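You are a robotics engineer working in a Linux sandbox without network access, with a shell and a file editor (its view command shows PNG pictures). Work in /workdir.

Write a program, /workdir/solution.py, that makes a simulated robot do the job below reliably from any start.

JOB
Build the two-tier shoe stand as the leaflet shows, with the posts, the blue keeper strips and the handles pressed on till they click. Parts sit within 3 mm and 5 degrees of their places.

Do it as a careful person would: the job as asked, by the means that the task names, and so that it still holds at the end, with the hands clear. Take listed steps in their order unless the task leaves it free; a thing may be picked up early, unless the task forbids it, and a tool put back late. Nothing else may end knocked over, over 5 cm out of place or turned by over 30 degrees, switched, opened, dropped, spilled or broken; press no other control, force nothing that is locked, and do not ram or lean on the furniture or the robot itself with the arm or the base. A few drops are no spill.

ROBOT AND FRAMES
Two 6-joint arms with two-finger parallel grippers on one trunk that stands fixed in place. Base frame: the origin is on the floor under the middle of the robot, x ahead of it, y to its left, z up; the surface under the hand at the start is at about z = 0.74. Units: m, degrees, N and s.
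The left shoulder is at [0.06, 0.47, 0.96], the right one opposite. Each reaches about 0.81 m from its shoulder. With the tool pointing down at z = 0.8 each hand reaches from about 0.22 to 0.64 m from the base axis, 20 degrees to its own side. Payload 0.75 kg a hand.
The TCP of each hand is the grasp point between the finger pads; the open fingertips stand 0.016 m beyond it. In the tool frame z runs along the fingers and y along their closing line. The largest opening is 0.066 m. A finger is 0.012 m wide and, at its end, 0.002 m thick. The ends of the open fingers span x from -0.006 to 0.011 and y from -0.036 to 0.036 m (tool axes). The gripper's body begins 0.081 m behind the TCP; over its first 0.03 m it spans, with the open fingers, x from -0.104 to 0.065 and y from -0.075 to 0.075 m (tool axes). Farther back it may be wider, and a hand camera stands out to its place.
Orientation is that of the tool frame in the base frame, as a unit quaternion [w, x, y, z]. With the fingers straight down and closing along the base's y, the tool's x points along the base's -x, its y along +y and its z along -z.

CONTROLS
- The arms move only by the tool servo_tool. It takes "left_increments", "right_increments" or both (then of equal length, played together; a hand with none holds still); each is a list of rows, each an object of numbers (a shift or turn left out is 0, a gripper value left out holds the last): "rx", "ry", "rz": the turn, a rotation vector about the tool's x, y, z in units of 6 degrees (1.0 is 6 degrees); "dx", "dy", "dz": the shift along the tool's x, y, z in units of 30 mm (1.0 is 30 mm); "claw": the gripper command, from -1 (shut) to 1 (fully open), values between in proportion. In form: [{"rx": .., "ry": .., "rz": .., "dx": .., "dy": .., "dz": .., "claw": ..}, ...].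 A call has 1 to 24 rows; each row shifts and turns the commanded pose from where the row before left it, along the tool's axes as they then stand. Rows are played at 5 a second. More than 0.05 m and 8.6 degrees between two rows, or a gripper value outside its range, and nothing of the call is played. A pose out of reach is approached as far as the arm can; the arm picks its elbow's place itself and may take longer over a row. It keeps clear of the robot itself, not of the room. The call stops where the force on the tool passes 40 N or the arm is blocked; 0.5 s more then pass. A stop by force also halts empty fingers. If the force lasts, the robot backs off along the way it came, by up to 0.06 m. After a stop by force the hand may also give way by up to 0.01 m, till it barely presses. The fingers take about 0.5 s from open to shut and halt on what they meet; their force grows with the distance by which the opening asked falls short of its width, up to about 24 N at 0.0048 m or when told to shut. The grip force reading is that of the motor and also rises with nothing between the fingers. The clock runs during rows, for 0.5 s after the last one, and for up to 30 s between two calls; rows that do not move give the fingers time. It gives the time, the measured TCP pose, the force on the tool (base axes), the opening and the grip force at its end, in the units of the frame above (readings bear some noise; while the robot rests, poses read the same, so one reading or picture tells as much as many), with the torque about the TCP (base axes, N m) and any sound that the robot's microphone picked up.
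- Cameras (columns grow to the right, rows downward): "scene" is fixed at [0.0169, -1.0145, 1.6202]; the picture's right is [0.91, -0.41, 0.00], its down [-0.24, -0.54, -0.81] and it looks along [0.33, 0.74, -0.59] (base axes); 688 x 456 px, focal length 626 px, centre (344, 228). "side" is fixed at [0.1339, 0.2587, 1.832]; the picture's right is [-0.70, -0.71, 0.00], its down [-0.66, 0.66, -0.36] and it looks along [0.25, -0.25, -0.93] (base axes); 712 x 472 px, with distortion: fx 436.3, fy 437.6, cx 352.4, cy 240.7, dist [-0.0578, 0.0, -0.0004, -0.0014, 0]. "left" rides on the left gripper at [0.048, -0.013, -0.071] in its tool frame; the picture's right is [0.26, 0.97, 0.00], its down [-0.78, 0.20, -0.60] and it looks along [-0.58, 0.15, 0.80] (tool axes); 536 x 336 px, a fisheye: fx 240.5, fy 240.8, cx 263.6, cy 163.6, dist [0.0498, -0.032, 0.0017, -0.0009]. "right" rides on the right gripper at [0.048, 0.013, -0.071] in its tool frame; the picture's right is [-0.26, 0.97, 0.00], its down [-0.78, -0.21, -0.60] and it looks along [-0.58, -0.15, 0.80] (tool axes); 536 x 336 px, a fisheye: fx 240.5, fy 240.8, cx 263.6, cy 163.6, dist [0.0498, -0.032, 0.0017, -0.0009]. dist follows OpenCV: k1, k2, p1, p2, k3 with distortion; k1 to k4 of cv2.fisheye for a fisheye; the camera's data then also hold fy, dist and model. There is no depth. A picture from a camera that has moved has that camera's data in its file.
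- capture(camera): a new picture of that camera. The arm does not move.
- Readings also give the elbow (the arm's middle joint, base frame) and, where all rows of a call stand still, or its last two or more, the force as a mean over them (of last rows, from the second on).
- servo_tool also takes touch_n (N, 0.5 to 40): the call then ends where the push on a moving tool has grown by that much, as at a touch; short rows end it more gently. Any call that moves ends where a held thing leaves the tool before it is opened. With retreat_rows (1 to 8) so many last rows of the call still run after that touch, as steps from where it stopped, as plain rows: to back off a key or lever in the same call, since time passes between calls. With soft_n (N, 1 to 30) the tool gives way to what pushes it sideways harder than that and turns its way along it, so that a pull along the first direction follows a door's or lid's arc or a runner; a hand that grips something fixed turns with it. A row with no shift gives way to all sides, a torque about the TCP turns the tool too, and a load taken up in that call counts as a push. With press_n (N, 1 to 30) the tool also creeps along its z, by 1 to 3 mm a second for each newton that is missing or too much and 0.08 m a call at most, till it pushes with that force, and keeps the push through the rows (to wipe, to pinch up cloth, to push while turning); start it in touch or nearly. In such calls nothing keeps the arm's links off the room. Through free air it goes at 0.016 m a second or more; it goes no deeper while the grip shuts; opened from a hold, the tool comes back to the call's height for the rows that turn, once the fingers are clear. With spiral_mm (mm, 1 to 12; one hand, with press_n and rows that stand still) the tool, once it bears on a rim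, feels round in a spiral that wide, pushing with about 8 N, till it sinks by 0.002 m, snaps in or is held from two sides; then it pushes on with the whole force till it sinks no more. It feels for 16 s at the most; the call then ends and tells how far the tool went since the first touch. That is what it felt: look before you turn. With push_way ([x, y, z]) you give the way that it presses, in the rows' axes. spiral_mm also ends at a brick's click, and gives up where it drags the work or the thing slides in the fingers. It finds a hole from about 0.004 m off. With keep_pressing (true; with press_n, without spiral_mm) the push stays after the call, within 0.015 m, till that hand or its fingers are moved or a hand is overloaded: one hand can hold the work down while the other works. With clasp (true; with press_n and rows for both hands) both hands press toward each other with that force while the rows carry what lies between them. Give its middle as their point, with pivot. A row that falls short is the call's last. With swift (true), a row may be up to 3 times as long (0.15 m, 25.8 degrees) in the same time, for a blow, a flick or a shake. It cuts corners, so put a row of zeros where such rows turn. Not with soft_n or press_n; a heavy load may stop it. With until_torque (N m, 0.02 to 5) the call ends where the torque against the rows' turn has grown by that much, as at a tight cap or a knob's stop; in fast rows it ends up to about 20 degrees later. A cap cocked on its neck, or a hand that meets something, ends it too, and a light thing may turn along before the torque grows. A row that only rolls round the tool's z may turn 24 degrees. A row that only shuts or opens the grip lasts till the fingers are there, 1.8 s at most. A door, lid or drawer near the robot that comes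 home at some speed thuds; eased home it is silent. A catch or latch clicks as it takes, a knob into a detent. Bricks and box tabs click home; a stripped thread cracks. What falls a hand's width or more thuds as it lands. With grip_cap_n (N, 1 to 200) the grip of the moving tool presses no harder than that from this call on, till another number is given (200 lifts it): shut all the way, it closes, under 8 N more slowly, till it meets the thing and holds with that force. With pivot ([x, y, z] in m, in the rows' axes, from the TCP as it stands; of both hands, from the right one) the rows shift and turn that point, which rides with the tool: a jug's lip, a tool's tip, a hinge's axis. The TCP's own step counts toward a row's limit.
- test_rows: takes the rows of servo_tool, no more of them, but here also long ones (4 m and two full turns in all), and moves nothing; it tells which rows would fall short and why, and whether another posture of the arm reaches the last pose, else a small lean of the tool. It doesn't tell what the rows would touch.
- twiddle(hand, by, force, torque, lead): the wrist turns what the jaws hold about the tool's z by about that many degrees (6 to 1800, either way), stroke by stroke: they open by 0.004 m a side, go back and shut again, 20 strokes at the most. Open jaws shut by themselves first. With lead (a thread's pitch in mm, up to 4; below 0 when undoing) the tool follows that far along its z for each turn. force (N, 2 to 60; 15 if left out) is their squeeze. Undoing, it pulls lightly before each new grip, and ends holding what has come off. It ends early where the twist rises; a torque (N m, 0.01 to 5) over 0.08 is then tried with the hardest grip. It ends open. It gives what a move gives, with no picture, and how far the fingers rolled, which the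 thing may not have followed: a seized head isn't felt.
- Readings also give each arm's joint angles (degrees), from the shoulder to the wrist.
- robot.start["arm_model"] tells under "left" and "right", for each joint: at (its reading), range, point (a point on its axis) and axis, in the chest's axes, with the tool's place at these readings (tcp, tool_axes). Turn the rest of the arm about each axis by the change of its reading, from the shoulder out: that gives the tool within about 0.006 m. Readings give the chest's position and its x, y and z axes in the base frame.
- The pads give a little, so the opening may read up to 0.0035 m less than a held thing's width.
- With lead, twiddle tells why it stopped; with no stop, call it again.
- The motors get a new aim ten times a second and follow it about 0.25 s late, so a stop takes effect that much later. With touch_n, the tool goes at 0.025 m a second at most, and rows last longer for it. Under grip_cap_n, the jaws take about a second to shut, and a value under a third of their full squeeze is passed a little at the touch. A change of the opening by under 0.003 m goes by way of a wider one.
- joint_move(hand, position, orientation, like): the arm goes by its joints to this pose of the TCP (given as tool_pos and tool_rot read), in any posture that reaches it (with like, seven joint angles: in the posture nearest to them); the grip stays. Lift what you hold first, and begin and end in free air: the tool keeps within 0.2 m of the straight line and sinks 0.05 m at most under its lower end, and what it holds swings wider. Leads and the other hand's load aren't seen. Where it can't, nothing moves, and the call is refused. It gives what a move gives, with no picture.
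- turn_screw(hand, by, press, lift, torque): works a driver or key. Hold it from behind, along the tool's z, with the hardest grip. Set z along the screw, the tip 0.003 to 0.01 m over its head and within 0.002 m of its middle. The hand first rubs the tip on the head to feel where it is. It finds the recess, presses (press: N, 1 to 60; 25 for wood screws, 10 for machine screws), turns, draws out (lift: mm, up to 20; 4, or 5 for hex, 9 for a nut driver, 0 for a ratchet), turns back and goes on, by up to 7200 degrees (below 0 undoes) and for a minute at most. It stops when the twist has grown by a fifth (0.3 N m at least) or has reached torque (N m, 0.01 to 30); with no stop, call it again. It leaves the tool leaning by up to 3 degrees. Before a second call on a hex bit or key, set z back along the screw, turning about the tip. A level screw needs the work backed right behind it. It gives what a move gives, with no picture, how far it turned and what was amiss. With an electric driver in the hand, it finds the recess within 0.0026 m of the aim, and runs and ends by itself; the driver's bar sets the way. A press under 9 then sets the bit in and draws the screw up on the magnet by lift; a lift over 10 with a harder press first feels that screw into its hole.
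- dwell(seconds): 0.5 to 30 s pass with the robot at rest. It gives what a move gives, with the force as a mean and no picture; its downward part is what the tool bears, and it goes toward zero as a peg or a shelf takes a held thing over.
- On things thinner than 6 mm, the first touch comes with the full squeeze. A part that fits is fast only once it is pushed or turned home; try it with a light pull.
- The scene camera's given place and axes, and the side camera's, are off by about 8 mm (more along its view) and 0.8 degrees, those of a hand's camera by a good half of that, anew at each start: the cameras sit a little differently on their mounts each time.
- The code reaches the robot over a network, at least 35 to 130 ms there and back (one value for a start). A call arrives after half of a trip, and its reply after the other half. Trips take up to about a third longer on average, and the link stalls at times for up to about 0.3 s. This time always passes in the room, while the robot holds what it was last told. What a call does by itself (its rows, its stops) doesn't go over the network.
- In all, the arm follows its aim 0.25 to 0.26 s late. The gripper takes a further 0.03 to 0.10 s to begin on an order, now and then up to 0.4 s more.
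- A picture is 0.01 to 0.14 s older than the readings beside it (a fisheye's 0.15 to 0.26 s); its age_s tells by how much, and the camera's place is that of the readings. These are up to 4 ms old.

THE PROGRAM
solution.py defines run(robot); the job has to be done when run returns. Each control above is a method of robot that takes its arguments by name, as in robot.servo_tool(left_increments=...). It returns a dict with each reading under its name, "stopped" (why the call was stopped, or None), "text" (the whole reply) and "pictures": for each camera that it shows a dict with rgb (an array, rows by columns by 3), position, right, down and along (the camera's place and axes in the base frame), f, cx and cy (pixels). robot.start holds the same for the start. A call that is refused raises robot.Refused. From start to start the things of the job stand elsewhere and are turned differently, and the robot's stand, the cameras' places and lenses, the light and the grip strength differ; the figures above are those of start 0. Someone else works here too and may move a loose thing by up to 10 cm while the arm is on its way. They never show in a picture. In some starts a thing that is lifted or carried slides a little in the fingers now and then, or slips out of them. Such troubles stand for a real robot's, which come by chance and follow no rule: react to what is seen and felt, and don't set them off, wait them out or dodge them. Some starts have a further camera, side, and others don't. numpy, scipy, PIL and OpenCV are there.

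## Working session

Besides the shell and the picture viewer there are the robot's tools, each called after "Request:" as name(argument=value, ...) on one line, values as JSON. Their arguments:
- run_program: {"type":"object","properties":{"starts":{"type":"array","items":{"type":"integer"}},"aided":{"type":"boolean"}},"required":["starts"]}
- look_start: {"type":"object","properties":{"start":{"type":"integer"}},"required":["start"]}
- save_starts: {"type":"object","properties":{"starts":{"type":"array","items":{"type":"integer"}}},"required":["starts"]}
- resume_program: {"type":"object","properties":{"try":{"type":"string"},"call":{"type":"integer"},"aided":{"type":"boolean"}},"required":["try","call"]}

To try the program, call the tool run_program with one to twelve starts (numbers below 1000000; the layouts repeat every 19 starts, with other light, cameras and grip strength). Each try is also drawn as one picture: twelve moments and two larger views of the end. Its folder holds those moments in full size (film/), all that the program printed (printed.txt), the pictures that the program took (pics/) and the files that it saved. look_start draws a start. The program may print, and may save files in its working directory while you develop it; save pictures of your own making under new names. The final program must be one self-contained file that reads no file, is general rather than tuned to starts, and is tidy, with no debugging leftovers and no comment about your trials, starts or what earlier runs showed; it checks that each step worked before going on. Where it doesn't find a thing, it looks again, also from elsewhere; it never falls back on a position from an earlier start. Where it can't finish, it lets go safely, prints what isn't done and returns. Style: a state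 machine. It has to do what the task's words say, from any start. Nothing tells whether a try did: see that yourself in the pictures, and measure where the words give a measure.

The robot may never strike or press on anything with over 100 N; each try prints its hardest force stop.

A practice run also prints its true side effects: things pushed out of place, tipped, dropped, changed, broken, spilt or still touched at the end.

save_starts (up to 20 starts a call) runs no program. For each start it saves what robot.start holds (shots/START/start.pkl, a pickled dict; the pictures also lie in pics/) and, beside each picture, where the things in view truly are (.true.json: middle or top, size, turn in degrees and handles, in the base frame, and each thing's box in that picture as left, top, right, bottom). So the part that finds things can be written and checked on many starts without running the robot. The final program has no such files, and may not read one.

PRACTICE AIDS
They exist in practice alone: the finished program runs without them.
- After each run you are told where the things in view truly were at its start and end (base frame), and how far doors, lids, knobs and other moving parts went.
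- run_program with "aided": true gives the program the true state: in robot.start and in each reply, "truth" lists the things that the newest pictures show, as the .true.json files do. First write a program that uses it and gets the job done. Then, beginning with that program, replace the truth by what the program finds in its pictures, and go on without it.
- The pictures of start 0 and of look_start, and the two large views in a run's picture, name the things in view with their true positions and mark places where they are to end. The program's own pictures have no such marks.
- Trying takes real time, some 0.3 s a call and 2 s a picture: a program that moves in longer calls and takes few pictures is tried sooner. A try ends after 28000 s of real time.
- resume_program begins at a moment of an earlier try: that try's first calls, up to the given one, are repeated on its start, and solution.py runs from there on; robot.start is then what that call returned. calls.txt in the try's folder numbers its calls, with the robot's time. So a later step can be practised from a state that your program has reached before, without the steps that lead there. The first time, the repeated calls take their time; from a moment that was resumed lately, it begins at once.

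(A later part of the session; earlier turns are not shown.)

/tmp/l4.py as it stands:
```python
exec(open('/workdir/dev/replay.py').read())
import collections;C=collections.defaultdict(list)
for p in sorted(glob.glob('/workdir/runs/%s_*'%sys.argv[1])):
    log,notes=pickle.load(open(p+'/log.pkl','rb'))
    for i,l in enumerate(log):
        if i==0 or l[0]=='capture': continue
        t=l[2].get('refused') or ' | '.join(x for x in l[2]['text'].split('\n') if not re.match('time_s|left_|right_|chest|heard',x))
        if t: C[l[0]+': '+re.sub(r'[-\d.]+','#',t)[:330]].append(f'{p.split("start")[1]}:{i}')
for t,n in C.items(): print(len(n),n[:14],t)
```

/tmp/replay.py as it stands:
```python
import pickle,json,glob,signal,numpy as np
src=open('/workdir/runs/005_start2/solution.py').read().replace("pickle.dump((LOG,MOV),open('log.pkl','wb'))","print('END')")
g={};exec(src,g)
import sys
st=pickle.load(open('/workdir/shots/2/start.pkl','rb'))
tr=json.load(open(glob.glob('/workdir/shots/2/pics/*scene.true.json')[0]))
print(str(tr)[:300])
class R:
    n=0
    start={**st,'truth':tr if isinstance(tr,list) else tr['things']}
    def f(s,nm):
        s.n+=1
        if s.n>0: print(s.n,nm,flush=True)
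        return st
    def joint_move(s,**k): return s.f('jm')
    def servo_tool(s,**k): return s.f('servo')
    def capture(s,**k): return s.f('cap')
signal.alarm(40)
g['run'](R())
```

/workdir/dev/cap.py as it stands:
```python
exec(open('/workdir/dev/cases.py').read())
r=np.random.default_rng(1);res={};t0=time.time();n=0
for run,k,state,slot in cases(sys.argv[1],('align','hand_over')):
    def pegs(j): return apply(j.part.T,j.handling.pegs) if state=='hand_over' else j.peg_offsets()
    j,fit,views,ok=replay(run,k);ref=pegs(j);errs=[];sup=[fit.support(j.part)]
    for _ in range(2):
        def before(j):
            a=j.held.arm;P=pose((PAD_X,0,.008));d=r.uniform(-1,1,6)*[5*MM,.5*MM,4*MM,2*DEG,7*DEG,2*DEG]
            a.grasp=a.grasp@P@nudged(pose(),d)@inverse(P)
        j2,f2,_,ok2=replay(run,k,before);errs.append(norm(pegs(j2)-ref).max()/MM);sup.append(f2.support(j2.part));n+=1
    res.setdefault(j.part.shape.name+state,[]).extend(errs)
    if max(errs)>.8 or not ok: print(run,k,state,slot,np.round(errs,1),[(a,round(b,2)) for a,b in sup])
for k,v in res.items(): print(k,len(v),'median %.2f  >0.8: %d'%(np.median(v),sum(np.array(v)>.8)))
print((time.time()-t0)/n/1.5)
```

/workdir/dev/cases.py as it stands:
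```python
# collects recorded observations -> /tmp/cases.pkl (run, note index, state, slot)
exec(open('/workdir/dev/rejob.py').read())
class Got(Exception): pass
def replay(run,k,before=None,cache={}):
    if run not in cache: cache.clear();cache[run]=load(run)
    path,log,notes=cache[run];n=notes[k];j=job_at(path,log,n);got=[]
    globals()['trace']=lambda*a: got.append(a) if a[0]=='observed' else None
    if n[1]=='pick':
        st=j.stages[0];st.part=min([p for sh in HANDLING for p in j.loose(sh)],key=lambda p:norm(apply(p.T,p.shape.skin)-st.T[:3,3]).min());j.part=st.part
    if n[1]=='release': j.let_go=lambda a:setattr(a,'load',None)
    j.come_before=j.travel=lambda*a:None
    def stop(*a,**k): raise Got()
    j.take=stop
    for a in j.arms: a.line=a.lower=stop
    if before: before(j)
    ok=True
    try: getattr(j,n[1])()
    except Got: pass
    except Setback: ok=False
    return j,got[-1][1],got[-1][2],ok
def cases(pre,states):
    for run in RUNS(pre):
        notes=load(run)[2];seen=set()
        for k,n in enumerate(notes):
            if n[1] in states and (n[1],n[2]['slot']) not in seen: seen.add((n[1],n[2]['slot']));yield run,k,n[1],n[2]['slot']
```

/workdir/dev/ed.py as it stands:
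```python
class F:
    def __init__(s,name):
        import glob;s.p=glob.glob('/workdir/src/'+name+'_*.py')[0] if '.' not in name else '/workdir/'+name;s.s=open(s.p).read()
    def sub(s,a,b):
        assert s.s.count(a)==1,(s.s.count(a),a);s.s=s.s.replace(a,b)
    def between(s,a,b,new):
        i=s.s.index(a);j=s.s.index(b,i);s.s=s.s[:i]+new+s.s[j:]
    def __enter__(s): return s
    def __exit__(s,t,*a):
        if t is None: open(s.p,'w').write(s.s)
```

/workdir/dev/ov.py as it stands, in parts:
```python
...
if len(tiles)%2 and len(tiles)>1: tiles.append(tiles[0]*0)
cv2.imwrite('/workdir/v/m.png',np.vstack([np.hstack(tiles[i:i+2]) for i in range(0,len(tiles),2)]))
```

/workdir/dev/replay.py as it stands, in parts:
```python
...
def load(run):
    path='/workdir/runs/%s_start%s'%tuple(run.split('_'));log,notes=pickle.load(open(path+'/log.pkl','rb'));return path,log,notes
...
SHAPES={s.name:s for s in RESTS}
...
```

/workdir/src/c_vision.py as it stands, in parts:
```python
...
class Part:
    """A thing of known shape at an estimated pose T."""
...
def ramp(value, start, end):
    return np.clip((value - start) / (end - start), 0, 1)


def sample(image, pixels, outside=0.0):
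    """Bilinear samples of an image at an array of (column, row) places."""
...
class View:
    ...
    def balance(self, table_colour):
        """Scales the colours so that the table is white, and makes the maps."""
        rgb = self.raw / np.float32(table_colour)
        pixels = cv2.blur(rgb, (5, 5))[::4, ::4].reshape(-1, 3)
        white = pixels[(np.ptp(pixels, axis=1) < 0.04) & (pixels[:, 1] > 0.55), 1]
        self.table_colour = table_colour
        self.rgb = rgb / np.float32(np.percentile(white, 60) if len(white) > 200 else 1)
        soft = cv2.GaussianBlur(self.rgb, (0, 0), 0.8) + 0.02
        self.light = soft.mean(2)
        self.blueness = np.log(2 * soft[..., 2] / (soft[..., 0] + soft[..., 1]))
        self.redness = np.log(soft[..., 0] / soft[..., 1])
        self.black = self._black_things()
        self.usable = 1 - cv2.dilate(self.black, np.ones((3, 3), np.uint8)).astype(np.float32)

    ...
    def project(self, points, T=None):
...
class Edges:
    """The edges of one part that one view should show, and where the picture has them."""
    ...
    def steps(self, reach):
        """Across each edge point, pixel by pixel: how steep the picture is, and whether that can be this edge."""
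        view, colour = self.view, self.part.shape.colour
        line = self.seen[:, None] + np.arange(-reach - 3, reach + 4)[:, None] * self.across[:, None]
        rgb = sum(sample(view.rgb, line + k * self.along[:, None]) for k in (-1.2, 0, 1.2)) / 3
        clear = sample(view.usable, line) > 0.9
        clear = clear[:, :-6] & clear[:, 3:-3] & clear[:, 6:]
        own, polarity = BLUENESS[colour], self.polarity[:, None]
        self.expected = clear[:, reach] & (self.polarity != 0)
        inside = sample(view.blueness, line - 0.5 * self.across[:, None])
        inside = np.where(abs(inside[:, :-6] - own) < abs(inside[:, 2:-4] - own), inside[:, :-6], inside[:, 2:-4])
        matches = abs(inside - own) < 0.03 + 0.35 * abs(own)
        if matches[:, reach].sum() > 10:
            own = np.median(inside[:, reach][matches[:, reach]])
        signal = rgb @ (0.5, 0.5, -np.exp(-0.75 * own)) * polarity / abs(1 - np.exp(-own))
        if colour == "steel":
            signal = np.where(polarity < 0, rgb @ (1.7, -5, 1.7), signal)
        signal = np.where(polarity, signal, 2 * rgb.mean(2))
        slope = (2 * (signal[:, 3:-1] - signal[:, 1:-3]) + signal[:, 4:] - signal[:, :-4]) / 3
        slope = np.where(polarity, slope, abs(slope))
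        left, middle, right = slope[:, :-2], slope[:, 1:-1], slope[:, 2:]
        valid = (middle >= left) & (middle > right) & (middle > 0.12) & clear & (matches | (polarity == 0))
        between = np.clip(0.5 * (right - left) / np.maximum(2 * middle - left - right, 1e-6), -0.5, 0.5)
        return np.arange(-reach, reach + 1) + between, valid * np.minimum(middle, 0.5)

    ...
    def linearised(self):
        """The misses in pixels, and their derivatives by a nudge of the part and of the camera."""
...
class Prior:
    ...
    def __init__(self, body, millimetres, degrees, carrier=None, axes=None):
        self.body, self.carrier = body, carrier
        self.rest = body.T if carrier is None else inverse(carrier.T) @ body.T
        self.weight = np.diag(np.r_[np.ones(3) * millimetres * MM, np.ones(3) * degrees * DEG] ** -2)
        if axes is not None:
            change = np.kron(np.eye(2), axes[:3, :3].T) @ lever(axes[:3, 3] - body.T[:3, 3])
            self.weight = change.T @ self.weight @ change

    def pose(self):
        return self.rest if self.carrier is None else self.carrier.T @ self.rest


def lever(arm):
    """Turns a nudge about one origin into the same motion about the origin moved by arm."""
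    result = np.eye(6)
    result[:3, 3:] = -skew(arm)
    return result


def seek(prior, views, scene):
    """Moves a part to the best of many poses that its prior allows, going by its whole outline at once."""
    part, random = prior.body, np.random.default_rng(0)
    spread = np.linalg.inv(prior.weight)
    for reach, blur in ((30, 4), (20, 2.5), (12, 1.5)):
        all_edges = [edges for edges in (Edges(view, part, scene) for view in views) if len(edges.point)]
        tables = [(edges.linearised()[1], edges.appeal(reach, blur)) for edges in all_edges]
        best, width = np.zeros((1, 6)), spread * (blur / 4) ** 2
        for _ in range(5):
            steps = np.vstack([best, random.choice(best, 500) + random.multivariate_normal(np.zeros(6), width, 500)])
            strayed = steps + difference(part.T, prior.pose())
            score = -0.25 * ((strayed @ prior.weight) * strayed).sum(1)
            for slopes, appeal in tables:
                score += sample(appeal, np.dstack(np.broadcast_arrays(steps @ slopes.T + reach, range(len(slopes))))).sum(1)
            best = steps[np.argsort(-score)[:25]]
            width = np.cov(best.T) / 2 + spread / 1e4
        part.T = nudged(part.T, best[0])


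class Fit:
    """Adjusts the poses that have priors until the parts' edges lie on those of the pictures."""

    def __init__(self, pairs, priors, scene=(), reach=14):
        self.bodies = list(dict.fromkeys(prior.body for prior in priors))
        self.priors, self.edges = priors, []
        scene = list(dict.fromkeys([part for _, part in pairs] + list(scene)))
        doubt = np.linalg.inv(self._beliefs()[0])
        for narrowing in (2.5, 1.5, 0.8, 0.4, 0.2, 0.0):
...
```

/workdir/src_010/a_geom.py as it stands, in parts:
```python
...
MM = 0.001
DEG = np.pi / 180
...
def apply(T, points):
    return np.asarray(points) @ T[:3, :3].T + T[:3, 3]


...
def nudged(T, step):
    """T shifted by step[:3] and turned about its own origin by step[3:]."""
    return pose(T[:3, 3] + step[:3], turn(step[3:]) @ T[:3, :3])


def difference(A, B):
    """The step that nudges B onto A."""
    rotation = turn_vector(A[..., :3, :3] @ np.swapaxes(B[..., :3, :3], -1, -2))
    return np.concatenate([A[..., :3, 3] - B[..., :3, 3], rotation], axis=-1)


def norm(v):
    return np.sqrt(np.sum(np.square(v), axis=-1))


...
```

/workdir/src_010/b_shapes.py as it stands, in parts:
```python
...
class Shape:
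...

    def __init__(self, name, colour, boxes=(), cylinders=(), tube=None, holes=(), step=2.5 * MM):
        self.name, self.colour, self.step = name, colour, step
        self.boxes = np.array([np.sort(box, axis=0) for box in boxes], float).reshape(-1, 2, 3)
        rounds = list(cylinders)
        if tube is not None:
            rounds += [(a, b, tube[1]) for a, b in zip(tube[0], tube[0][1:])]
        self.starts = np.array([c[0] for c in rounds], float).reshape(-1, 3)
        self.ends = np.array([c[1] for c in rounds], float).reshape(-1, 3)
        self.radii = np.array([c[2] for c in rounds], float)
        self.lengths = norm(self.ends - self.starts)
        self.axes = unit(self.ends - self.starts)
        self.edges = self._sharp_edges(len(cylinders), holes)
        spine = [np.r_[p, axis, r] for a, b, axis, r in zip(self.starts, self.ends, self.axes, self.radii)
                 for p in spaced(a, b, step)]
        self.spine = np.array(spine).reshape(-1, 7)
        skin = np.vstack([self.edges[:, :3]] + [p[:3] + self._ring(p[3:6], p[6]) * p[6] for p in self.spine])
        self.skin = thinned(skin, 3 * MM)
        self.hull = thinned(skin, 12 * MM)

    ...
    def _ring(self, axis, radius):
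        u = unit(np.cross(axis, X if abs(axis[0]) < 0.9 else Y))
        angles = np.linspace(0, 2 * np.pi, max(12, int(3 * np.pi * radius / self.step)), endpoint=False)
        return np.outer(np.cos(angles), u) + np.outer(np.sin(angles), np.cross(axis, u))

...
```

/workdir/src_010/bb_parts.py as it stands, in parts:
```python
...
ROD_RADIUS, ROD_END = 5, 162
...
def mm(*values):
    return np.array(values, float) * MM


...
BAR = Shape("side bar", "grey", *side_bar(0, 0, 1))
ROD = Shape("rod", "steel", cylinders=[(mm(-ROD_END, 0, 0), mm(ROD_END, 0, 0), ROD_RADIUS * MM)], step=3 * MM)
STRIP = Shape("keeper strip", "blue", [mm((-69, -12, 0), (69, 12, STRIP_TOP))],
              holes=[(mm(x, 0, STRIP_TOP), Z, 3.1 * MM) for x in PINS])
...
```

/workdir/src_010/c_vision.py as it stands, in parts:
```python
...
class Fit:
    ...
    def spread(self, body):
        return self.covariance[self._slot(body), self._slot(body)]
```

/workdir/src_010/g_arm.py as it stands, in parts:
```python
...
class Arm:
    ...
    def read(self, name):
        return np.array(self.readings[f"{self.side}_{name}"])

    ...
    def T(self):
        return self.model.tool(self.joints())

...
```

```bash
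cd /workdir; export OMP_NUM_THREADS=1 OPENBLAS_NUM_THREADS=1; cat > /tmp/e.py <<'E'
exec(open('dev/ed.py').read())
with F('c') as f:
    f.between('        self.weight = np.diag(','    def pose(self)','''        self.spread = np.diag(np.r_[np.ones(3) * millimetres * MM, np.ones(3) * degrees * DEG])
        if axes is not None:
            self.spread = lever(body.T[:3, 3] - axes[:3, 3]) @ np.kron(np.eye(2), axes[:3, :3]) @ self.spread
        self.weight = np.linalg.inv(self.spread @ self.spread.T)

''')
    f.between('    spread = np.linalg.inv(prior.weight)','class Fit:','''    for reach, blur in ((30, 4), (20, 2.5), (16, 1.5)):
        all_edges = [edges for edges in (Edges(view, part, scene) for view in views) if len(edges.point)]
        tables = [(edges.linearised()[1], edges.appeal(reach, blur)) for edges in all_edges]
        best = np.zeros((1, 6))
        for sparseness in (0, 1, 2, 4, 8, 12):
            changes = random.normal(size=(500, 6)) * random.random((500, 6)) ** sparseness * (1 + sparseness / 8)
            steps = np.vstack([best, random.choice(best, 500) + changes @ prior.spread.T])
            strayed = steps + difference(part.T, prior.pose())
            score = -0.25 * ((strayed @ prior.weight) * strayed).sum(1)
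            for slopes, appeal in tables:
                score += sample(appeal, np.dstack(np.broadcast_arrays(steps @ slopes.T + reach, range(len(slopes))))).sum(1)
            best = steps[np.argsort(-score)[:25 - 2 * sparseness]]
        part.T = nudged(part.T, best[0])


''')
with F('b') as f:
    f.sub('step=2.5 * MM):','step=2.5 * MM, rim_points=12):')
    f.sub('self.name, self.colour, self.step = name, colour, step','self.name, self.colour, self.step, self.rim_points = name, colour, step, rim_points')
    f.sub('max(12, int','max(self.rim_points, int')
with F('bb') as f:
    f.sub('ROD_RADIUS * MM)], step=3 * MM)','ROD_RADIUS * MM)],\n            step=3 * MM, rim_points=40)')
E
python3 /tmp/e.py; sed -i 's/    def pegs(j)/    if len(sys.argv)>2 and sys.argv[2] not in slot: continue\n    def pegs(j)/; s/errs.append(norm(pegs(j2)-ref).max()\/MM);/errs.append(norm(pegs(j2)-ref).max()\/MM);vec.append(abs(pegs(j2)-ref).max(0)\/MM);/; s/errs=\[\];sup/errs=[];vec=[];sup/; s/np.round(errs,1)/np.round(vec,1).tolist()/' dev/cap.py;  python3 dev/cap.py '010_[56]' rod > /tmp/o1 & python3 dev/cap.py 010_7 rod > /tmp/o2; wait; cat /tmp/o1 /tmp/o2
```

```text
010_57 6 align lower rod 1 [[0.6, 0.0, 1.3], [0.1, 0.1, 0.2]] [(116, 0.86), (117, 0.85), (119, 0.87)]
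010_57 58 align lower rod 4 [[0.3, 0.1, 1.7], [0.2, 0.0, 1.1]] [(109, 0.78), (109, 0.76), (111, 0.79)]
010_57 158 align upper rod 1 [[0.1, 0.9, 1.5], [0.6, 0.5, 1.6]] [(113, 0.81), (119, 0.82), (117, 0.81)]
010_57 168 align upper rod 2 [[0.1, 0.5, 0.4], [0.2, 0.9, 0.9]] [(129, 0.79), (129, 0.81), (128, 0.8)]
010_57 178 align upper rod 3 [[0.5, 6.8, 0.5], [1.3, 2.8, 6.0]] [(118, 0.75), (111, 0.72), (104, 0.71)]
010_57 188 align upper rod 4 [[0.5, 6.3, 0.6], [0.4, 5.1, 0.5]] [(178, 0.81), (163, 0.76), (163, 0.75)]
010_58 6 align lower rod 1 [[0.4, 4.3, 0.5], [0.1, 0.0, 0.1]] [(162, 0.86), (151, 0.82), (159, 0.86)]
010_58 16 align lower rod 2 [[0.5, 5.4, 2.9], [0.1, 0.3, 0.8]] [(151, 0.98), (143, 0.93), (151, 0.98)]
010_58 26 align lower rod 3 [[0.2, 0.2, 0.7], [0.3, 0.9, 1.1]] [(208, 0.93), (208, 0.94), (210, 0.94)]
010_58 36 align lower rod 4 [[0.2, 2.8, 0.1], [0.0, 0.0, 0.0]] [(221, 0.82), (209, 0.78), (223, 0.83)]
010_58 128 align upper rod 1 [[0.2, 0.0, 0.4], [0.5, 1.2, 1.7]] [(138, 0.83), (138, 0.83), (137, 0.81)]
010_58 138 align upper rod 2 [[0.3, 0.5, 0.7], [0.2, 2.7, 0.3]] [(138, 0.78), (138, 0.79), (133, 0.76)]
010_58 148 align upper rod 3 [[0.3, 0.6, 1.7], [0.3, 2.3, 1.2]] [(144, 0.85), (144, 0.86), (135, 0.76)]
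010_61 6 align lower rod 1 [[0.4, 4.3, 1.6], [0.6, 1.4, 2.6]] [(160, 0.83), (152, 0.79), (148, 0.78)]
010_61 16 align lower rod 2 [[2.7, 2.3, 5.7], [0.3, 0.1, 0.5]] [(122, 0.79), (118, 0.77), (121, 0.79)]
010_61 26 align lower rod 3 [[0.4, 4.5, 0.7], [0.1, 1.0, 0.3]] [(133, 0.83), (123, 0.8), (131, 0.82)]
010_61 145 align upper rod 1 [[1.9, 7.6, 29.2], [0.2, 0.7, 1.7]] [(85, 0.82), (71, 0.46), (86, 0.84)]
010_61 186 align upper rod 2 [[0.3, 0.2, 0.1], [0.5, 0.5, 5.5]] [(67, 0.71), (65, 0.69), (68, 0.73)]
010_61 211 align upper rod 4 [[0.3, 2.1, 1.2], [0.2, 1.4, 0.7]] [(162, 0.69), (167, 0.7), (162, 0.69)]
010_62 6 align lower rod 1 [[0.3, 0.8, 1.0], [0.0, 0.1, 0.3]] [(142, 0.82), (145, 0.84), (142, 0.82)]
010_62 16 align lower rod 2 [[0.2, 2.2, 10.9], [0.1, 0.0, 0.3]] [(82, 0.98), (42, 0.65), (82, 0.98)]
010_69 6 align lower rod 1 [[0.0, 0.0, 0.1], [0.6, 0.1, 1.3]] [(112, 0.88), (111, 0.86), (103, 0.84)]
010_69 36 align lower rod 4 [[0.1, 4.6, 0.1], [0.0, 2.7, 0.2]] [(136, 0.81), (133, 0.81), (130, 0.76)]
010_69 128 align upper rod 1 [[0.4, 0.6, 0.6], [0.2, 0.3, 0.4]] [(118, 0.78), (115, 0.76), (119, 0.78)]
010_69 138 align upper rod 2 [[0.3, 1.1, 1.4], [0.1, 0.0, 0.2]] [(110, 0.87), (97, 0.78), (111, 0.86)]
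010_69 158 align upper rod 4 [[0.1, 0.0, 0.1], [0.1, 0.8, 0.2]] [(138, 0.86), (138, 0.86), (127, 0.81)]
rodalign 70 median 0.91  >0.8: 38
0.3867977959769113
010_73 44 align lower rod 4 [[0.3, 9.0, 0.3], [0.0, 0.0, 0.1]] [(197, 0.8), (181, 0.73), (196, 0.79)]
010_73 192 align upper rod 3 [[2.2, 10.6, 1.7], [2.5, 10.7, 1.5]] [(77, 0.87), (77, 0.8), (64, 0.67)]
010_73 210 align upper rod 4 [[1.6, 2.1, 5.3], [1.0, 1.9, 5.1]] [(53, 0.54), (63, 0.55), (58, 0.52)]
010_74 6 align lower rod 1 [[0.3, 1.7, 1.1], [0.3, 1.4, 0.9]] [(175, 0.91), (172, 0.89), (176, 0.9)]
010_74 16 align lower rod 2 [[0.2, 0.3, 1.0], [0.2, 0.1, 0.4]] [(48, 0.76), (46, 0.76), (48, 0.79)]
010_74 26 align lower rod 3 [[0.0, 0.0, 0.7], [0.0, 0.1, 0.8]] [(110, 0.81), (108, 0.8), (109, 0.8)]
010_74 36 align lower rod 4 [[0.1, 0.2, 0.8], [0.1, 0.0, 1.2]] [(105, 0.81), (102, 0.79), (102, 0.78)]
010_75 12 align lower rod 1 [[0.1, 0.2, 0.2], [0.6, 1.6, 1.6]] [(175, 0.92), (177, 0.93), (177, 0.92)]
010_75 22 align lower rod 2 [[1.1, 0.5, 1.8], [0.5, 0.0, 0.6]] [(66, 0.83), (63, 0.8), (69, 0.85)]
010_75 40 align lower rod 3 [[0.1, 0.0, 1.8], [0.1, 0.1, 1.3]] [(75, 0.74), (73, 0.73), (74, 0.73)]
rodalign 30 median 0.80  >0.8: 15
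0.38170789612664113
```

```bash
cd /workdir; export OMP_NUM_THREADS=1 OPENBLAS_NUM_THREADS=1; cat > /tmp/e.py <<'E'
exec(open('dev/ed.py').read())
with F('c') as f:
    f.sub('''        part.T = nudged(part.T, best[0])

''','''        part.T = nudged(part.T, best[0])
        if part.shape is ROD and blur < 4:
            find_ends(part, views, scene)


def find_ends(rod, views, scene):
    """Slides a rod along itself to where the pictures show its ends."""
    start, scores = rod.T, {}
    for shift in range(-12, 13):
        rod.T, scores[shift] = start @ pose(mm(shift, 0, 0)), -0.1 * abs(shift)
        for edges in (Edges(view, rod, scene) for view in views):
            ends = abs(edges.point[:, 0]) > (ROD_END - 1) * MM
            scores[shift] += np.sum(edges.appeal(2, 1.2)[ends, 2] - 0.08) if ends.any() else 0
    rod.T = start @ pose(mm(max(scores, key=scores.get), 0, 0))

''')
E
python3 /tmp/e.py; sed -i 's/if max(errs)>.8/if (np.max(vec,0)>[.7,.7,2.5]).any()/' dev/cap.py; python3 dev/cap.py '010_[56]' rod > /tmp/o1 & python3 dev/cap.py 010_7 rod > /tmp/o2; wait; cat /tmp/o1 /tmp/o2
```

```text
010_57 58 align lower rod 4 [[1.0, 7.3, 1.6], [0.1, 0.0, 1.4]] [(115, 0.77), (109, 0.76), (113, 0.75)]
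010_57 158 align upper rod 1 [[0.1, 0.9, 1.5], [0.6, 0.5, 1.5]] [(113, 0.81), (119, 0.82), (117, 0.81)]
010_57 168 align upper rod 2 [[0.1, 0.5, 0.4], [0.2, 0.9, 0.9]] [(129, 0.79), (129, 0.81), (128, 0.8)]
010_57 178 align upper rod 3 [[0.3, 1.0, 0.9], [1.3, 2.8, 6.0]] [(118, 0.75), (109, 0.71), (104, 0.71)]
010_57 188 align upper rod 4 [[0.2, 0.7, 0.7], [0.2, 0.6, 0.6]] [(178, 0.81), (178, 0.8), (177, 0.8)]
010_58 26 align lower rod 3 [[0.2, 0.2, 0.7], [0.3, 0.9, 1.1]] [(208, 0.93), (208, 0.95), (211, 0.94)]
010_58 128 align upper rod 1 [[0.2, 0.0, 0.4], [0.5, 1.2, 1.7]] [(138, 0.83), (138, 0.83), (136, 0.81)]
010_61 6 align lower rod 1 [[0.1, 0.3, 0.3], [0.5, 0.8, 2.8]] [(159, 0.82), (166, 0.85), (153, 0.81)]
010_61 16 align lower rod 2 [[2.7, 2.2, 5.8], [0.2, 0.1, 0.5]] [(122, 0.79), (118, 0.77), (122, 0.79)]
010_61 26 align lower rod 3 [[0.0, 0.2, 0.2], [0.1, 1.0, 0.3]] [(132, 0.83), (133, 0.84), (131, 0.82)]
010_61 145 align upper rod 1 [[1.7, 7.3, 28.2], [0.3, 1.1, 2.8]] [(87, 0.83), (71, 0.46), (86, 0.84)]
010_61 186 align upper rod 2 [[0.3, 0.2, 0.1], [0.5, 0.5, 5.5]] [(67, 0.71), (65, 0.69), (68, 0.73)]
010_61 211 align upper rod 4 [[0.3, 2.2, 1.2], [0.2, 1.3, 0.7]] [(162, 0.69), (167, 0.7), (162, 0.69)]
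010_62 6 align lower rod 1 [[0.3, 0.8, 1.0], [0.0, 0.1, 0.3]] [(142, 0.82), (145, 0.84), (142, 0.82)]
010_62 16 align lower rod 2 [[0.2, 2.2, 10.9], [0.1, 0.0, 0.3]] [(82, 0.98), (42, 0.65), (82, 0.98)]
010_69 158 align upper rod 4 [[0.1, 0.0, 0.1], [0.1, 0.8, 0.2]] [(138, 0.86), (138, 0.86), (127, 0.81)]
rodalign 70 median 0.60  >0.8: 31
0.7802225567045666
010_73 44 align lower rod 4 [[0.3, 9.0, 0.3], [0.0, 0.0, 0.1]] [(197, 0.8), (181, 0.73), (196, 0.79)]
010_73 192 align upper rod 3 [[1.5, 0.0, 1.3], [2.5, 0.1, 1.3]] [(75, 0.77), (77, 0.8), (64, 0.67)]
010_73 210 align upper rod 4 [[1.6, 2.1, 5.3], [1.0, 1.9, 5.1]] [(53, 0.54), (63, 0.55), (58, 0.52)]
010_74 6 align lower rod 1 [[3.3, 5.6, 9.3], [0.3, 1.4, 0.9]] [(175, 0.91), (149, 0.7), (176, 0.9)]
010_74 36 align lower rod 4 [[1.9, 10.8, 0.8], [1.9, 10.7, 1.2]] [(102, 0.74), (102, 0.79), (102, 0.78)]
010_75 12 align lower rod 1 [[0.1, 0.2, 0.2], [0.6, 1.6, 1.6]] [(175, 0.92), (177, 0.93), (178, 0.92)]
010_75 22 align lower rod 2 [[1.1, 0.5, 1.8], [0.7, 0.1, 0.7]] [(66, 0.83), (63, 0.8), (69, 0.85)]
rodalign 30 median 0.90  >0.8: 16
0.7308437188466389
```

```bash
cd /workdir; export OMP_NUM_THREADS=1 OPENBLAS_NUM_THREADS=1; cat > /tmp/b.py <<'E'
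exec(open('/workdir/dev/rejob.py').read())
data=pickle.load(open('/tmp/rodends.pkl','rb'));tiles=[]
for name,v,T,sc in data:
    if name not in sys.argv[1:]: continue
    rod=Part(ROD,T);scene=[Part(SHAPES[n],t) for n,t in sc]+[rod];m=[];m2=[]
    for s in range(-12,13):
        rod.T=T@pose(mm(s,0,0));e=Edges(v,rod,scene);k=abs(e.point[:,0])>.161
        a=e.appeal(2,1.2)[:,2];m.append(np.sum(a[k&(e.polarity!=0)]-.08));m2.append(np.sum(a[k&(e.polarity==0)]-.08))
    print(name,np.round(m).astype(int),'\n    ',np.round(m2).astype(int))
    rod.T=T
    ends=apply(T,[[.157,0,0],[-.157,0,0]]);c=v.project(ends[np.argmin(norm(ends-v.T[:3,3]))])
    g=np.stack(np.meshgrid(np.arange(-31,31,.25),np.arange(-31,31,.25)),-1)+c
    a=np.clip(sample(v.rgb,g)*210,0,255).astype(np.uint8);e=Edges(v,rod,scene)
    for p,po in zip((e.seen-c+31)*4,e.polarity): cv2.circle(a,tuple(int(x) for x in p),1,[(255,0,0),(0,255,0),(255,255,0)][int(po)],-1)
    cv2.putText(a,name,(3,15),0,.5,(255,255,0),1);tiles.append(a)
cv2.imwrite('/workdir/v/m.png',np.hstack(tiles)[...,::-1])
E
python3 /tmp/b.py 73l4 74l4 57l4 61u4 57u3 61l2
```

```text
57l4 [-2 -2 -2 -2 -1  5 -1 -2 -2 -2 -1 -1  2  0  1 -1 -1 -1 -1 -1 -1 -1 -1 -1 -1] 
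     [0 0 0 0 0 0 0 0 0 0 0 0 0 0 0 0 0 0 0 0 0 0 0 0 0]
57u3 [-1 -1 -1 -1 -1 -1 -1 -1 -1  0  0  3  1 -1  0 -1 -1  0  1  1  0  1  0  0  0] 
     [ 0 -1 -1  0 -1 -1 -1 -1 -1  0  0  0  0 -1 -1 -1 -1 -1 -1 -1 -1 -1 -1 -1 -1]
61l2 [-1 -1 -1 -1 -1 -1 -1 -1 -1 -1 -1  1  4  1  0  0  0  0  0  0  0  0  0  0  0] 
     [-1 -1 -1 -1 -1  0  0 -1 -1 -1 -1 -1 -1 -1 -2 -2 -2 -2 -2 -2 -2 -2 -2 -2 -2]
61u4 [ 0  0  0  0  0  0 -1 -1  0  0  0  3  6  6  3  1  0 -1 -1 -1 -1 -1 -1 -1 -1] 
     [-1 -1 -1 -1 -1 -1 -1 -1 -1 -1  0  1  0  0  0  0 -1 -1 -1 -1 -1 -1 -1 -1 -1]
73l4 [ 0  0  3  6  0  1  2  3  3  3  4  4 10  6  2  2  1  0  0  0  0  0  1  1  1] 
     [ 0  0  0  0  0  0  0  0  0 -1  0  0  0 -1 -1 -1 -1 -1 -1 -1 -1 -1 -1 -1 -1]
74l4 [ 2  4 -2 -2 -2 -2 -2 -1 -1 -2 -2  0  3  2  1 -1 -1 -1 -1  0  0  0  0  1  1] 
     [ 0  0  0  0  0  0  0  0  0  0  0  0  0  0  0 -1 -1 -1 -1 -1 -1 -1 -1 -1 -1]
```

View /workdir/v/m.png

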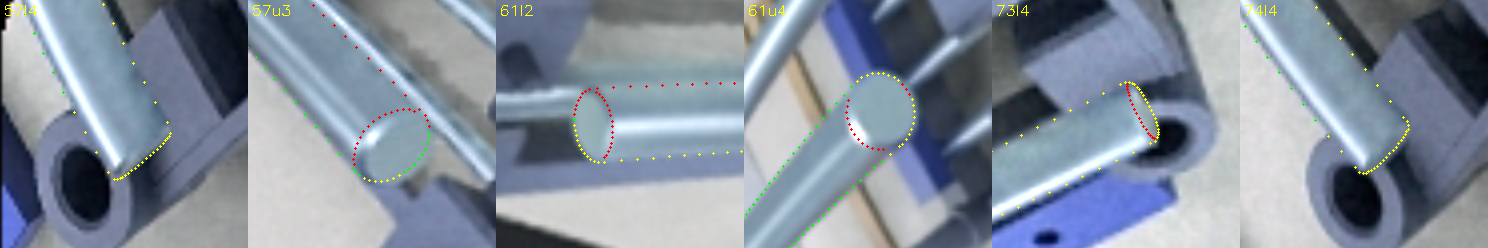

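```bash
cd /workdir; export OMP_NUM_THREADS=1 OPENBLAS_NUM_THREADS=1; cat > /tmp/c.py <<'E'
exec(open('/workdir/dev/rejob.py').read())
data=pickle.load(open('/tmp/rodends.pkl','rb'));S={};G={}
for name,v,T,sc in data:
    rod=Part(ROD,T);scene=[Part(SHAPES[n],t) for n,t in sc]+[rod]
    for part,D in((rod,S),(scene[0],G)):
        e=Edges(v,part,scene)
        if not len(e.point): continue
        k=(e.polarity!=0)
        px=e.seen[k][:,None]-np.array([1.5,3.5])[:,None]*e.across[k][:,None]
        b=sample(v.blueness,px);g=-(sample(v.redness,px)+.4*b)
        D.setdefault(name[:2],[]).append(np.c_[b,g,abs(e.point[k,0])>.161])
for k in S:
    s=np.vstack(S[k]);g=np.vstack(G[k]);e=s[s[:,4]>0];s=s[s[:,4]==0];P=lambda a:np.percentile(a,[10,25,50,75,90])
    print(k,'end b',P(e[:,1]),'g',P(e[:,2:4].max(1)),'side g',P(s[:,2:4].max(1)),'grey g',P(g[:,2:4].max(1)))
E
python3 /tmp/c.py
```

```text
57 end b [0.117 0.134 0.157 0.204 0.234] g [0.064 0.082 0.091 0.096 0.099] side g [0.042 0.055 0.072 0.084 0.094] grey g [-0.014 -0.008  0.002  0.018  0.042]
58 end b [0.111 0.119 0.137 0.157 0.176] g [0.079 0.092 0.099 0.106 0.111] side g [0.053 0.067 0.082 0.094 0.104] grey g [-0.003  0.005  0.016  0.034  0.052]
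61 end b [0.106 0.118 0.144 0.163 0.175] g [0.038 0.092 0.102 0.108 0.112] side g [0.037 0.065 0.079 0.089 0.094] grey g [0.002 0.007 0.013 0.023 0.035]
62 end b [0.129 0.143 0.17  0.194 0.236] g [0.066 0.087 0.1   0.108 0.116] side g [0.064 0.085 0.098 0.109 0.119] grey g [0.008 0.014 0.025 0.044 0.071]
69 end b [0.113 0.138 0.159 0.176 0.192] g [0.077 0.092 0.098 0.105 0.108] side g [0.029 0.04  0.066 0.102 0.108] grey g [0.003 0.006 0.014 0.026 0.042]
73 end b [0.121 0.139 0.161 0.19  0.213] g [0.038 0.07  0.09  0.104 0.11 ] side g [0.044 0.058 0.085 0.103 0.112] grey g [0.001 0.009 0.018 0.031 0.05 ]
74 end b [0.109 0.139 0.176 0.206 0.225] g [0.068 0.079 0.089 0.104 0.114] side g [0.034 0.058 0.076 0.091 0.099] grey g [-0.01  -0.004  0.007  0.025  0.051]
75 end b [0.132 0.138 0.154 0.186 0.195] g [0.093 0.098 0.1   0.102 0.104] side g [0.067 0.081 0.09  0.099 0.106] grey g [0.007 0.01  0.015 0.027 0.037]
```

```bash
cd /workdir; export OMP_NUM_THREADS=1 OPENBLAS_NUM_THREADS=1; cat > /tmp/e.py <<'E'
exec(open('dev/ed.py').read())
with F('c') as f:
    f.between('        inside = sample(view.blueness','        signal = np.where(polarity, signal','''        inside = sample(view.blueness, line - 0.5 * self.across[:, None])
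        inside = np.where(abs(inside[:, :-6] - own) < abs(inside[:, 2:-4] - own), inside[:, :-6], inside[:, 2:-4])
        matches = abs(inside - own) < 0.03 + 0.35 * abs(own)
        if matches[:, reach].sum() > 10:
            own = np.median(inside[:, reach][matches[:, reach]])
        signal = rgb @ (0.5, 0.5, -np.exp(-0.75 * own)) * polarity / abs(1 - np.exp(-own))
        if colour == "steel":
            signal = np.where(polarity < 0, rgb @ (1.7, -5, 1.7), signal)
            green = sample(view.greenness, line - 0.5 * self.across[:, None]) > np.where(polarity < 0, 0.04, 0.025)
            matches = (green[:, :-6] | green[:, 2:-4]) & (inside > 0.05) & (inside < 0.3)
''')
    f.sub('''        self.black = self._black''','''        self.greenness = -self.redness - 0.4 * self.blueness
        self.black = self._black''')
    f.sub('''            scores[shift] += np.sum(edges.appeal(2, 1.2)[ends, 2] - 0.08) if ends.any() else 0
''','''            if ends.any():
                within = edges.view.project(apply(rod.T, edges.point[ends] * (0.99, 0.5, 0.5)))
                steel = ramp(sample(edges.view.greenness, within), 0.03, 0.06)
                scores[shift] += np.sum(edges.appeal(2, 1.2)[ends, 2] * steel - 0.06)
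''')
E
python3 /tmp/e.py; python3 dev/cap.py '010_[56]' rod > /tmp/o1 & python3 dev/cap.py 010_7 rod > /tmp/o2; wait; cat /tmp/o1 /tmp/o2
```

```text
010_57 6 align lower rod 1 [[0.8, 0.1, 1.9], [0.0, 0.1, 0.2]] [(123, 0.91), (125, 0.89), (127, 0.93)]
010_57 158 align upper rod 1 [[7.5, 4.8, 16.1], [0.8, 0.5, 1.9]] [(96, 0.69), (82, 0.55), (95, 0.66)]
010_57 168 align upper rod 2 [[0.2, 0.4, 0.6], [0.4, 0.9, 1.0]] [(112, 0.69), (107, 0.66), (108, 0.67)]
010_57 178 align upper rod 3 [[0.2, 0.8, 0.7], [1.4, 2.9, 6.3]] [(113, 0.72), (111, 0.71), (96, 0.65)]
010_57 188 align upper rod 4 [[0.3, 0.8, 0.8], [0.1, 0.4, 0.5]] [(168, 0.77), (167, 0.76), (170, 0.78)]
010_58 26 align lower rod 3 [[0.1, 0.1, 0.6], [0.3, 0.9, 1.0]] [(214, 0.96), (211, 0.97), (213, 0.96)]
010_58 128 align upper rod 1 [[0.1, 0.1, 0.2], [0.5, 1.2, 1.7]] [(131, 0.79), (132, 0.8), (133, 0.8)]
010_58 148 align upper rod 3 [[0.3, 0.7, 1.8], [0.5, 0.3, 2.7]] [(140, 0.82), (133, 0.79), (140, 0.82)]
010_61 6 align lower rod 1 [[0.1, 0.4, 0.3], [0.5, 0.8, 2.8]] [(159, 0.82), (167, 0.85), (153, 0.81)]
010_61 16 align lower rod 2 [[2.7, 2.3, 5.8], [2.7, 2.5, 5.8]] [(123, 0.8), (119, 0.77), (119, 0.77)]
010_61 26 align lower rod 3 [[0.1, 0.8, 1.6], [0.1, 1.0, 0.3]] [(140, 0.88), (137, 0.88), (138, 0.86)]
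010_61 145 align upper rod 1 [[1.2, 5.1, 11.4], [0.1, 0.6, 1.2]] [(86, 0.84), (71, 0.55), (84, 0.82)]
010_61 211 align upper rod 4 [[0.3, 2.1, 1.2], [0.2, 1.4, 0.7]] [(150, 0.64), (158, 0.67), (149, 0.64)]
010_62 6 align lower rod 1 [[0.3, 0.8, 1.0], [0.0, 0.1, 0.4]] [(143, 0.83), (147, 0.86), (143, 0.83)]
010_69 6 align lower rod 1 [[0.0, 0.0, 0.1], [0.7, 0.1, 1.5]] [(113, 0.88), (112, 0.87), (106, 0.86)]
010_69 36 align lower rod 4 [[0.0, 0.5, 0.8], [0.1, 4.4, 0.2]] [(142, 0.86), (142, 0.87), (152, 0.9)]
rodalign 70 median 0.80  >0.8: 35
0.7666945230393183
010_73 34 align lower rod 3 [[0.0, 2.4, 0.1], [0.1, 2.5, 0.0]] [(169, 0.94), (161, 0.9), (162, 0.9)]
010_73 192 align upper rod 3 [[0.6, 0.1, 0.4], [2.4, 0.0, 2.1]] [(77, 0.87), (77, 0.88), (77, 0.88)]
010_73 210 align upper rod 4 [[1.5, 2.3, 6.1], [1.0, 2.2, 5.9]] [(49, 0.49), (65, 0.58), (64, 0.56)]
010_74 6 align lower rod 1 [[0.3, 1.7, 1.1], [0.3, 1.4, 0.9]] [(174, 0.9), (172, 0.9), (177, 0.91)]
010_75 12 align lower rod 1 [[0.1, 0.2, 0.2], [0.6, 1.5, 1.6]] [(176, 0.93), (175, 0.92), (176, 0.92)]
010_75 22 align lower rod 2 [[1.1, 0.5, 1.9], [0.6, 0.1, 0.6]] [(67, 0.84), (63, 0.8), (69, 0.85)]
rodalign 30 median 0.75  >0.8: 14
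0.8257567988501654
```

```bash
cd /workdir; export OMP_NUM_THREADS=1 OPENBLAS_NUM_THREADS=1; python3 /tmp/l4.py 010 | cut -c1-260 | head -40; python3 -c "
import cv2,numpy as np
a=cv2.imread('start0/pics/000_scene.png');b=cv2.imread('start0/pics/000_side.png');print(a.shape,b.shape)
a=cv2.imread('shots/0/pics/000_scene.png');b=cv2.imread('shots/0/pics/000_side.png')
cv2.imwrite('v/m.png',np.hstack([a,b[:456]]))"
```

```text
1025 ['57:3', '57:29', '57:32', '57:35', '57:38', '57:41', '57:44', '57:47', '57:50', '57:63', '57:85', '57:90', '57:95', '57:96'] servo_tool: right joints allow a turn about the tool's z of: [#, #]
1408 ['57:5', '57:8', '57:11', '57:14', '57:17', '57:20', '57:23', '57:26', '57:53', '57:56', '57:57', '57:58', '57:59', '57:60'] servo_tool: left joints allow a turn about the tool's z of: [#, #]
1 ['57:365'] servo_tool: left hand out of reach, approached as far as the arm can: row # (row #: the arm would meet the robot's body; short by # m and # degrees) | left joints allow a turn about the tool's z of: [#, #]
1 ['57:366'] joint_move: stops so far: # | stopped (left hand): the arm was blocked (hand on the robot's body); the commanded pose is now the measured one
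174 ['57:369', '57:372', '57:373', '57:376', '57:377', '57:380', '57:381', '57:384', '57:385', '57:388', '57:389', '57:392', '57:393', '57:396'] servo_tool: right joints allow a turn about the tool's z of: [#, #] | stops so far: #
120 ['57:399', '57:400', '57:403', '57:406', '57:409', '57:412', '57:417', '57:418', '57:434', '57:447', '57:451', '57:452', '57:453', '57:459'] servo_tool: left joints allow a turn about the tool's z of: [#, #] | stops so far: #
73 ['57:401', '57:404', '57:407', '57:410', '57:413', '57:416', '57:419', '57:435', '57:437', '57:446', '57:448', '57:458', '57:461', '57:464'] joint_move: stops so far: #
1 ['57:433'] servo_tool: left hand out of reach, approached as far as the arm can: row # (row #: the arm would meet the robot's body; short by # m and # degrees) | left joints allow a turn about the tool's z of: [#, #] | stops so far: #
9 ['61:182', '62:170', '62:196', '62:222', '62:251', '62:277', '73:685', '73:692', '73:698'] joint_move: it found no way there; nothing moved
4 ['73:690', '73:691', '73:697', '73:702'] servo_tool: right joints allow a turn about the tool's z of: [#, #] | the left wrist leant on something, up to # N
2 ['73:693', '73:699'] dwell: the left wrist leant on something, up to # N
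3 ['73:695', '73:696', '73:701'] servo_tool: right hand out of reach, approached as far as the arm can: row # (row #: the arm would meet the other arm; short by # m and # degrees) | right joints allow a turn about the tool's z of: [#, #] | the left wrist leant
2 ['75:59', '75:133'] servo_tool: left joints allow a turn about the tool's z of: [#, #] | stopped in row # (left hand): the held thing left the tool; the commanded pose is now the measured one
(456, 688, 3) (472, 712, 3)
```

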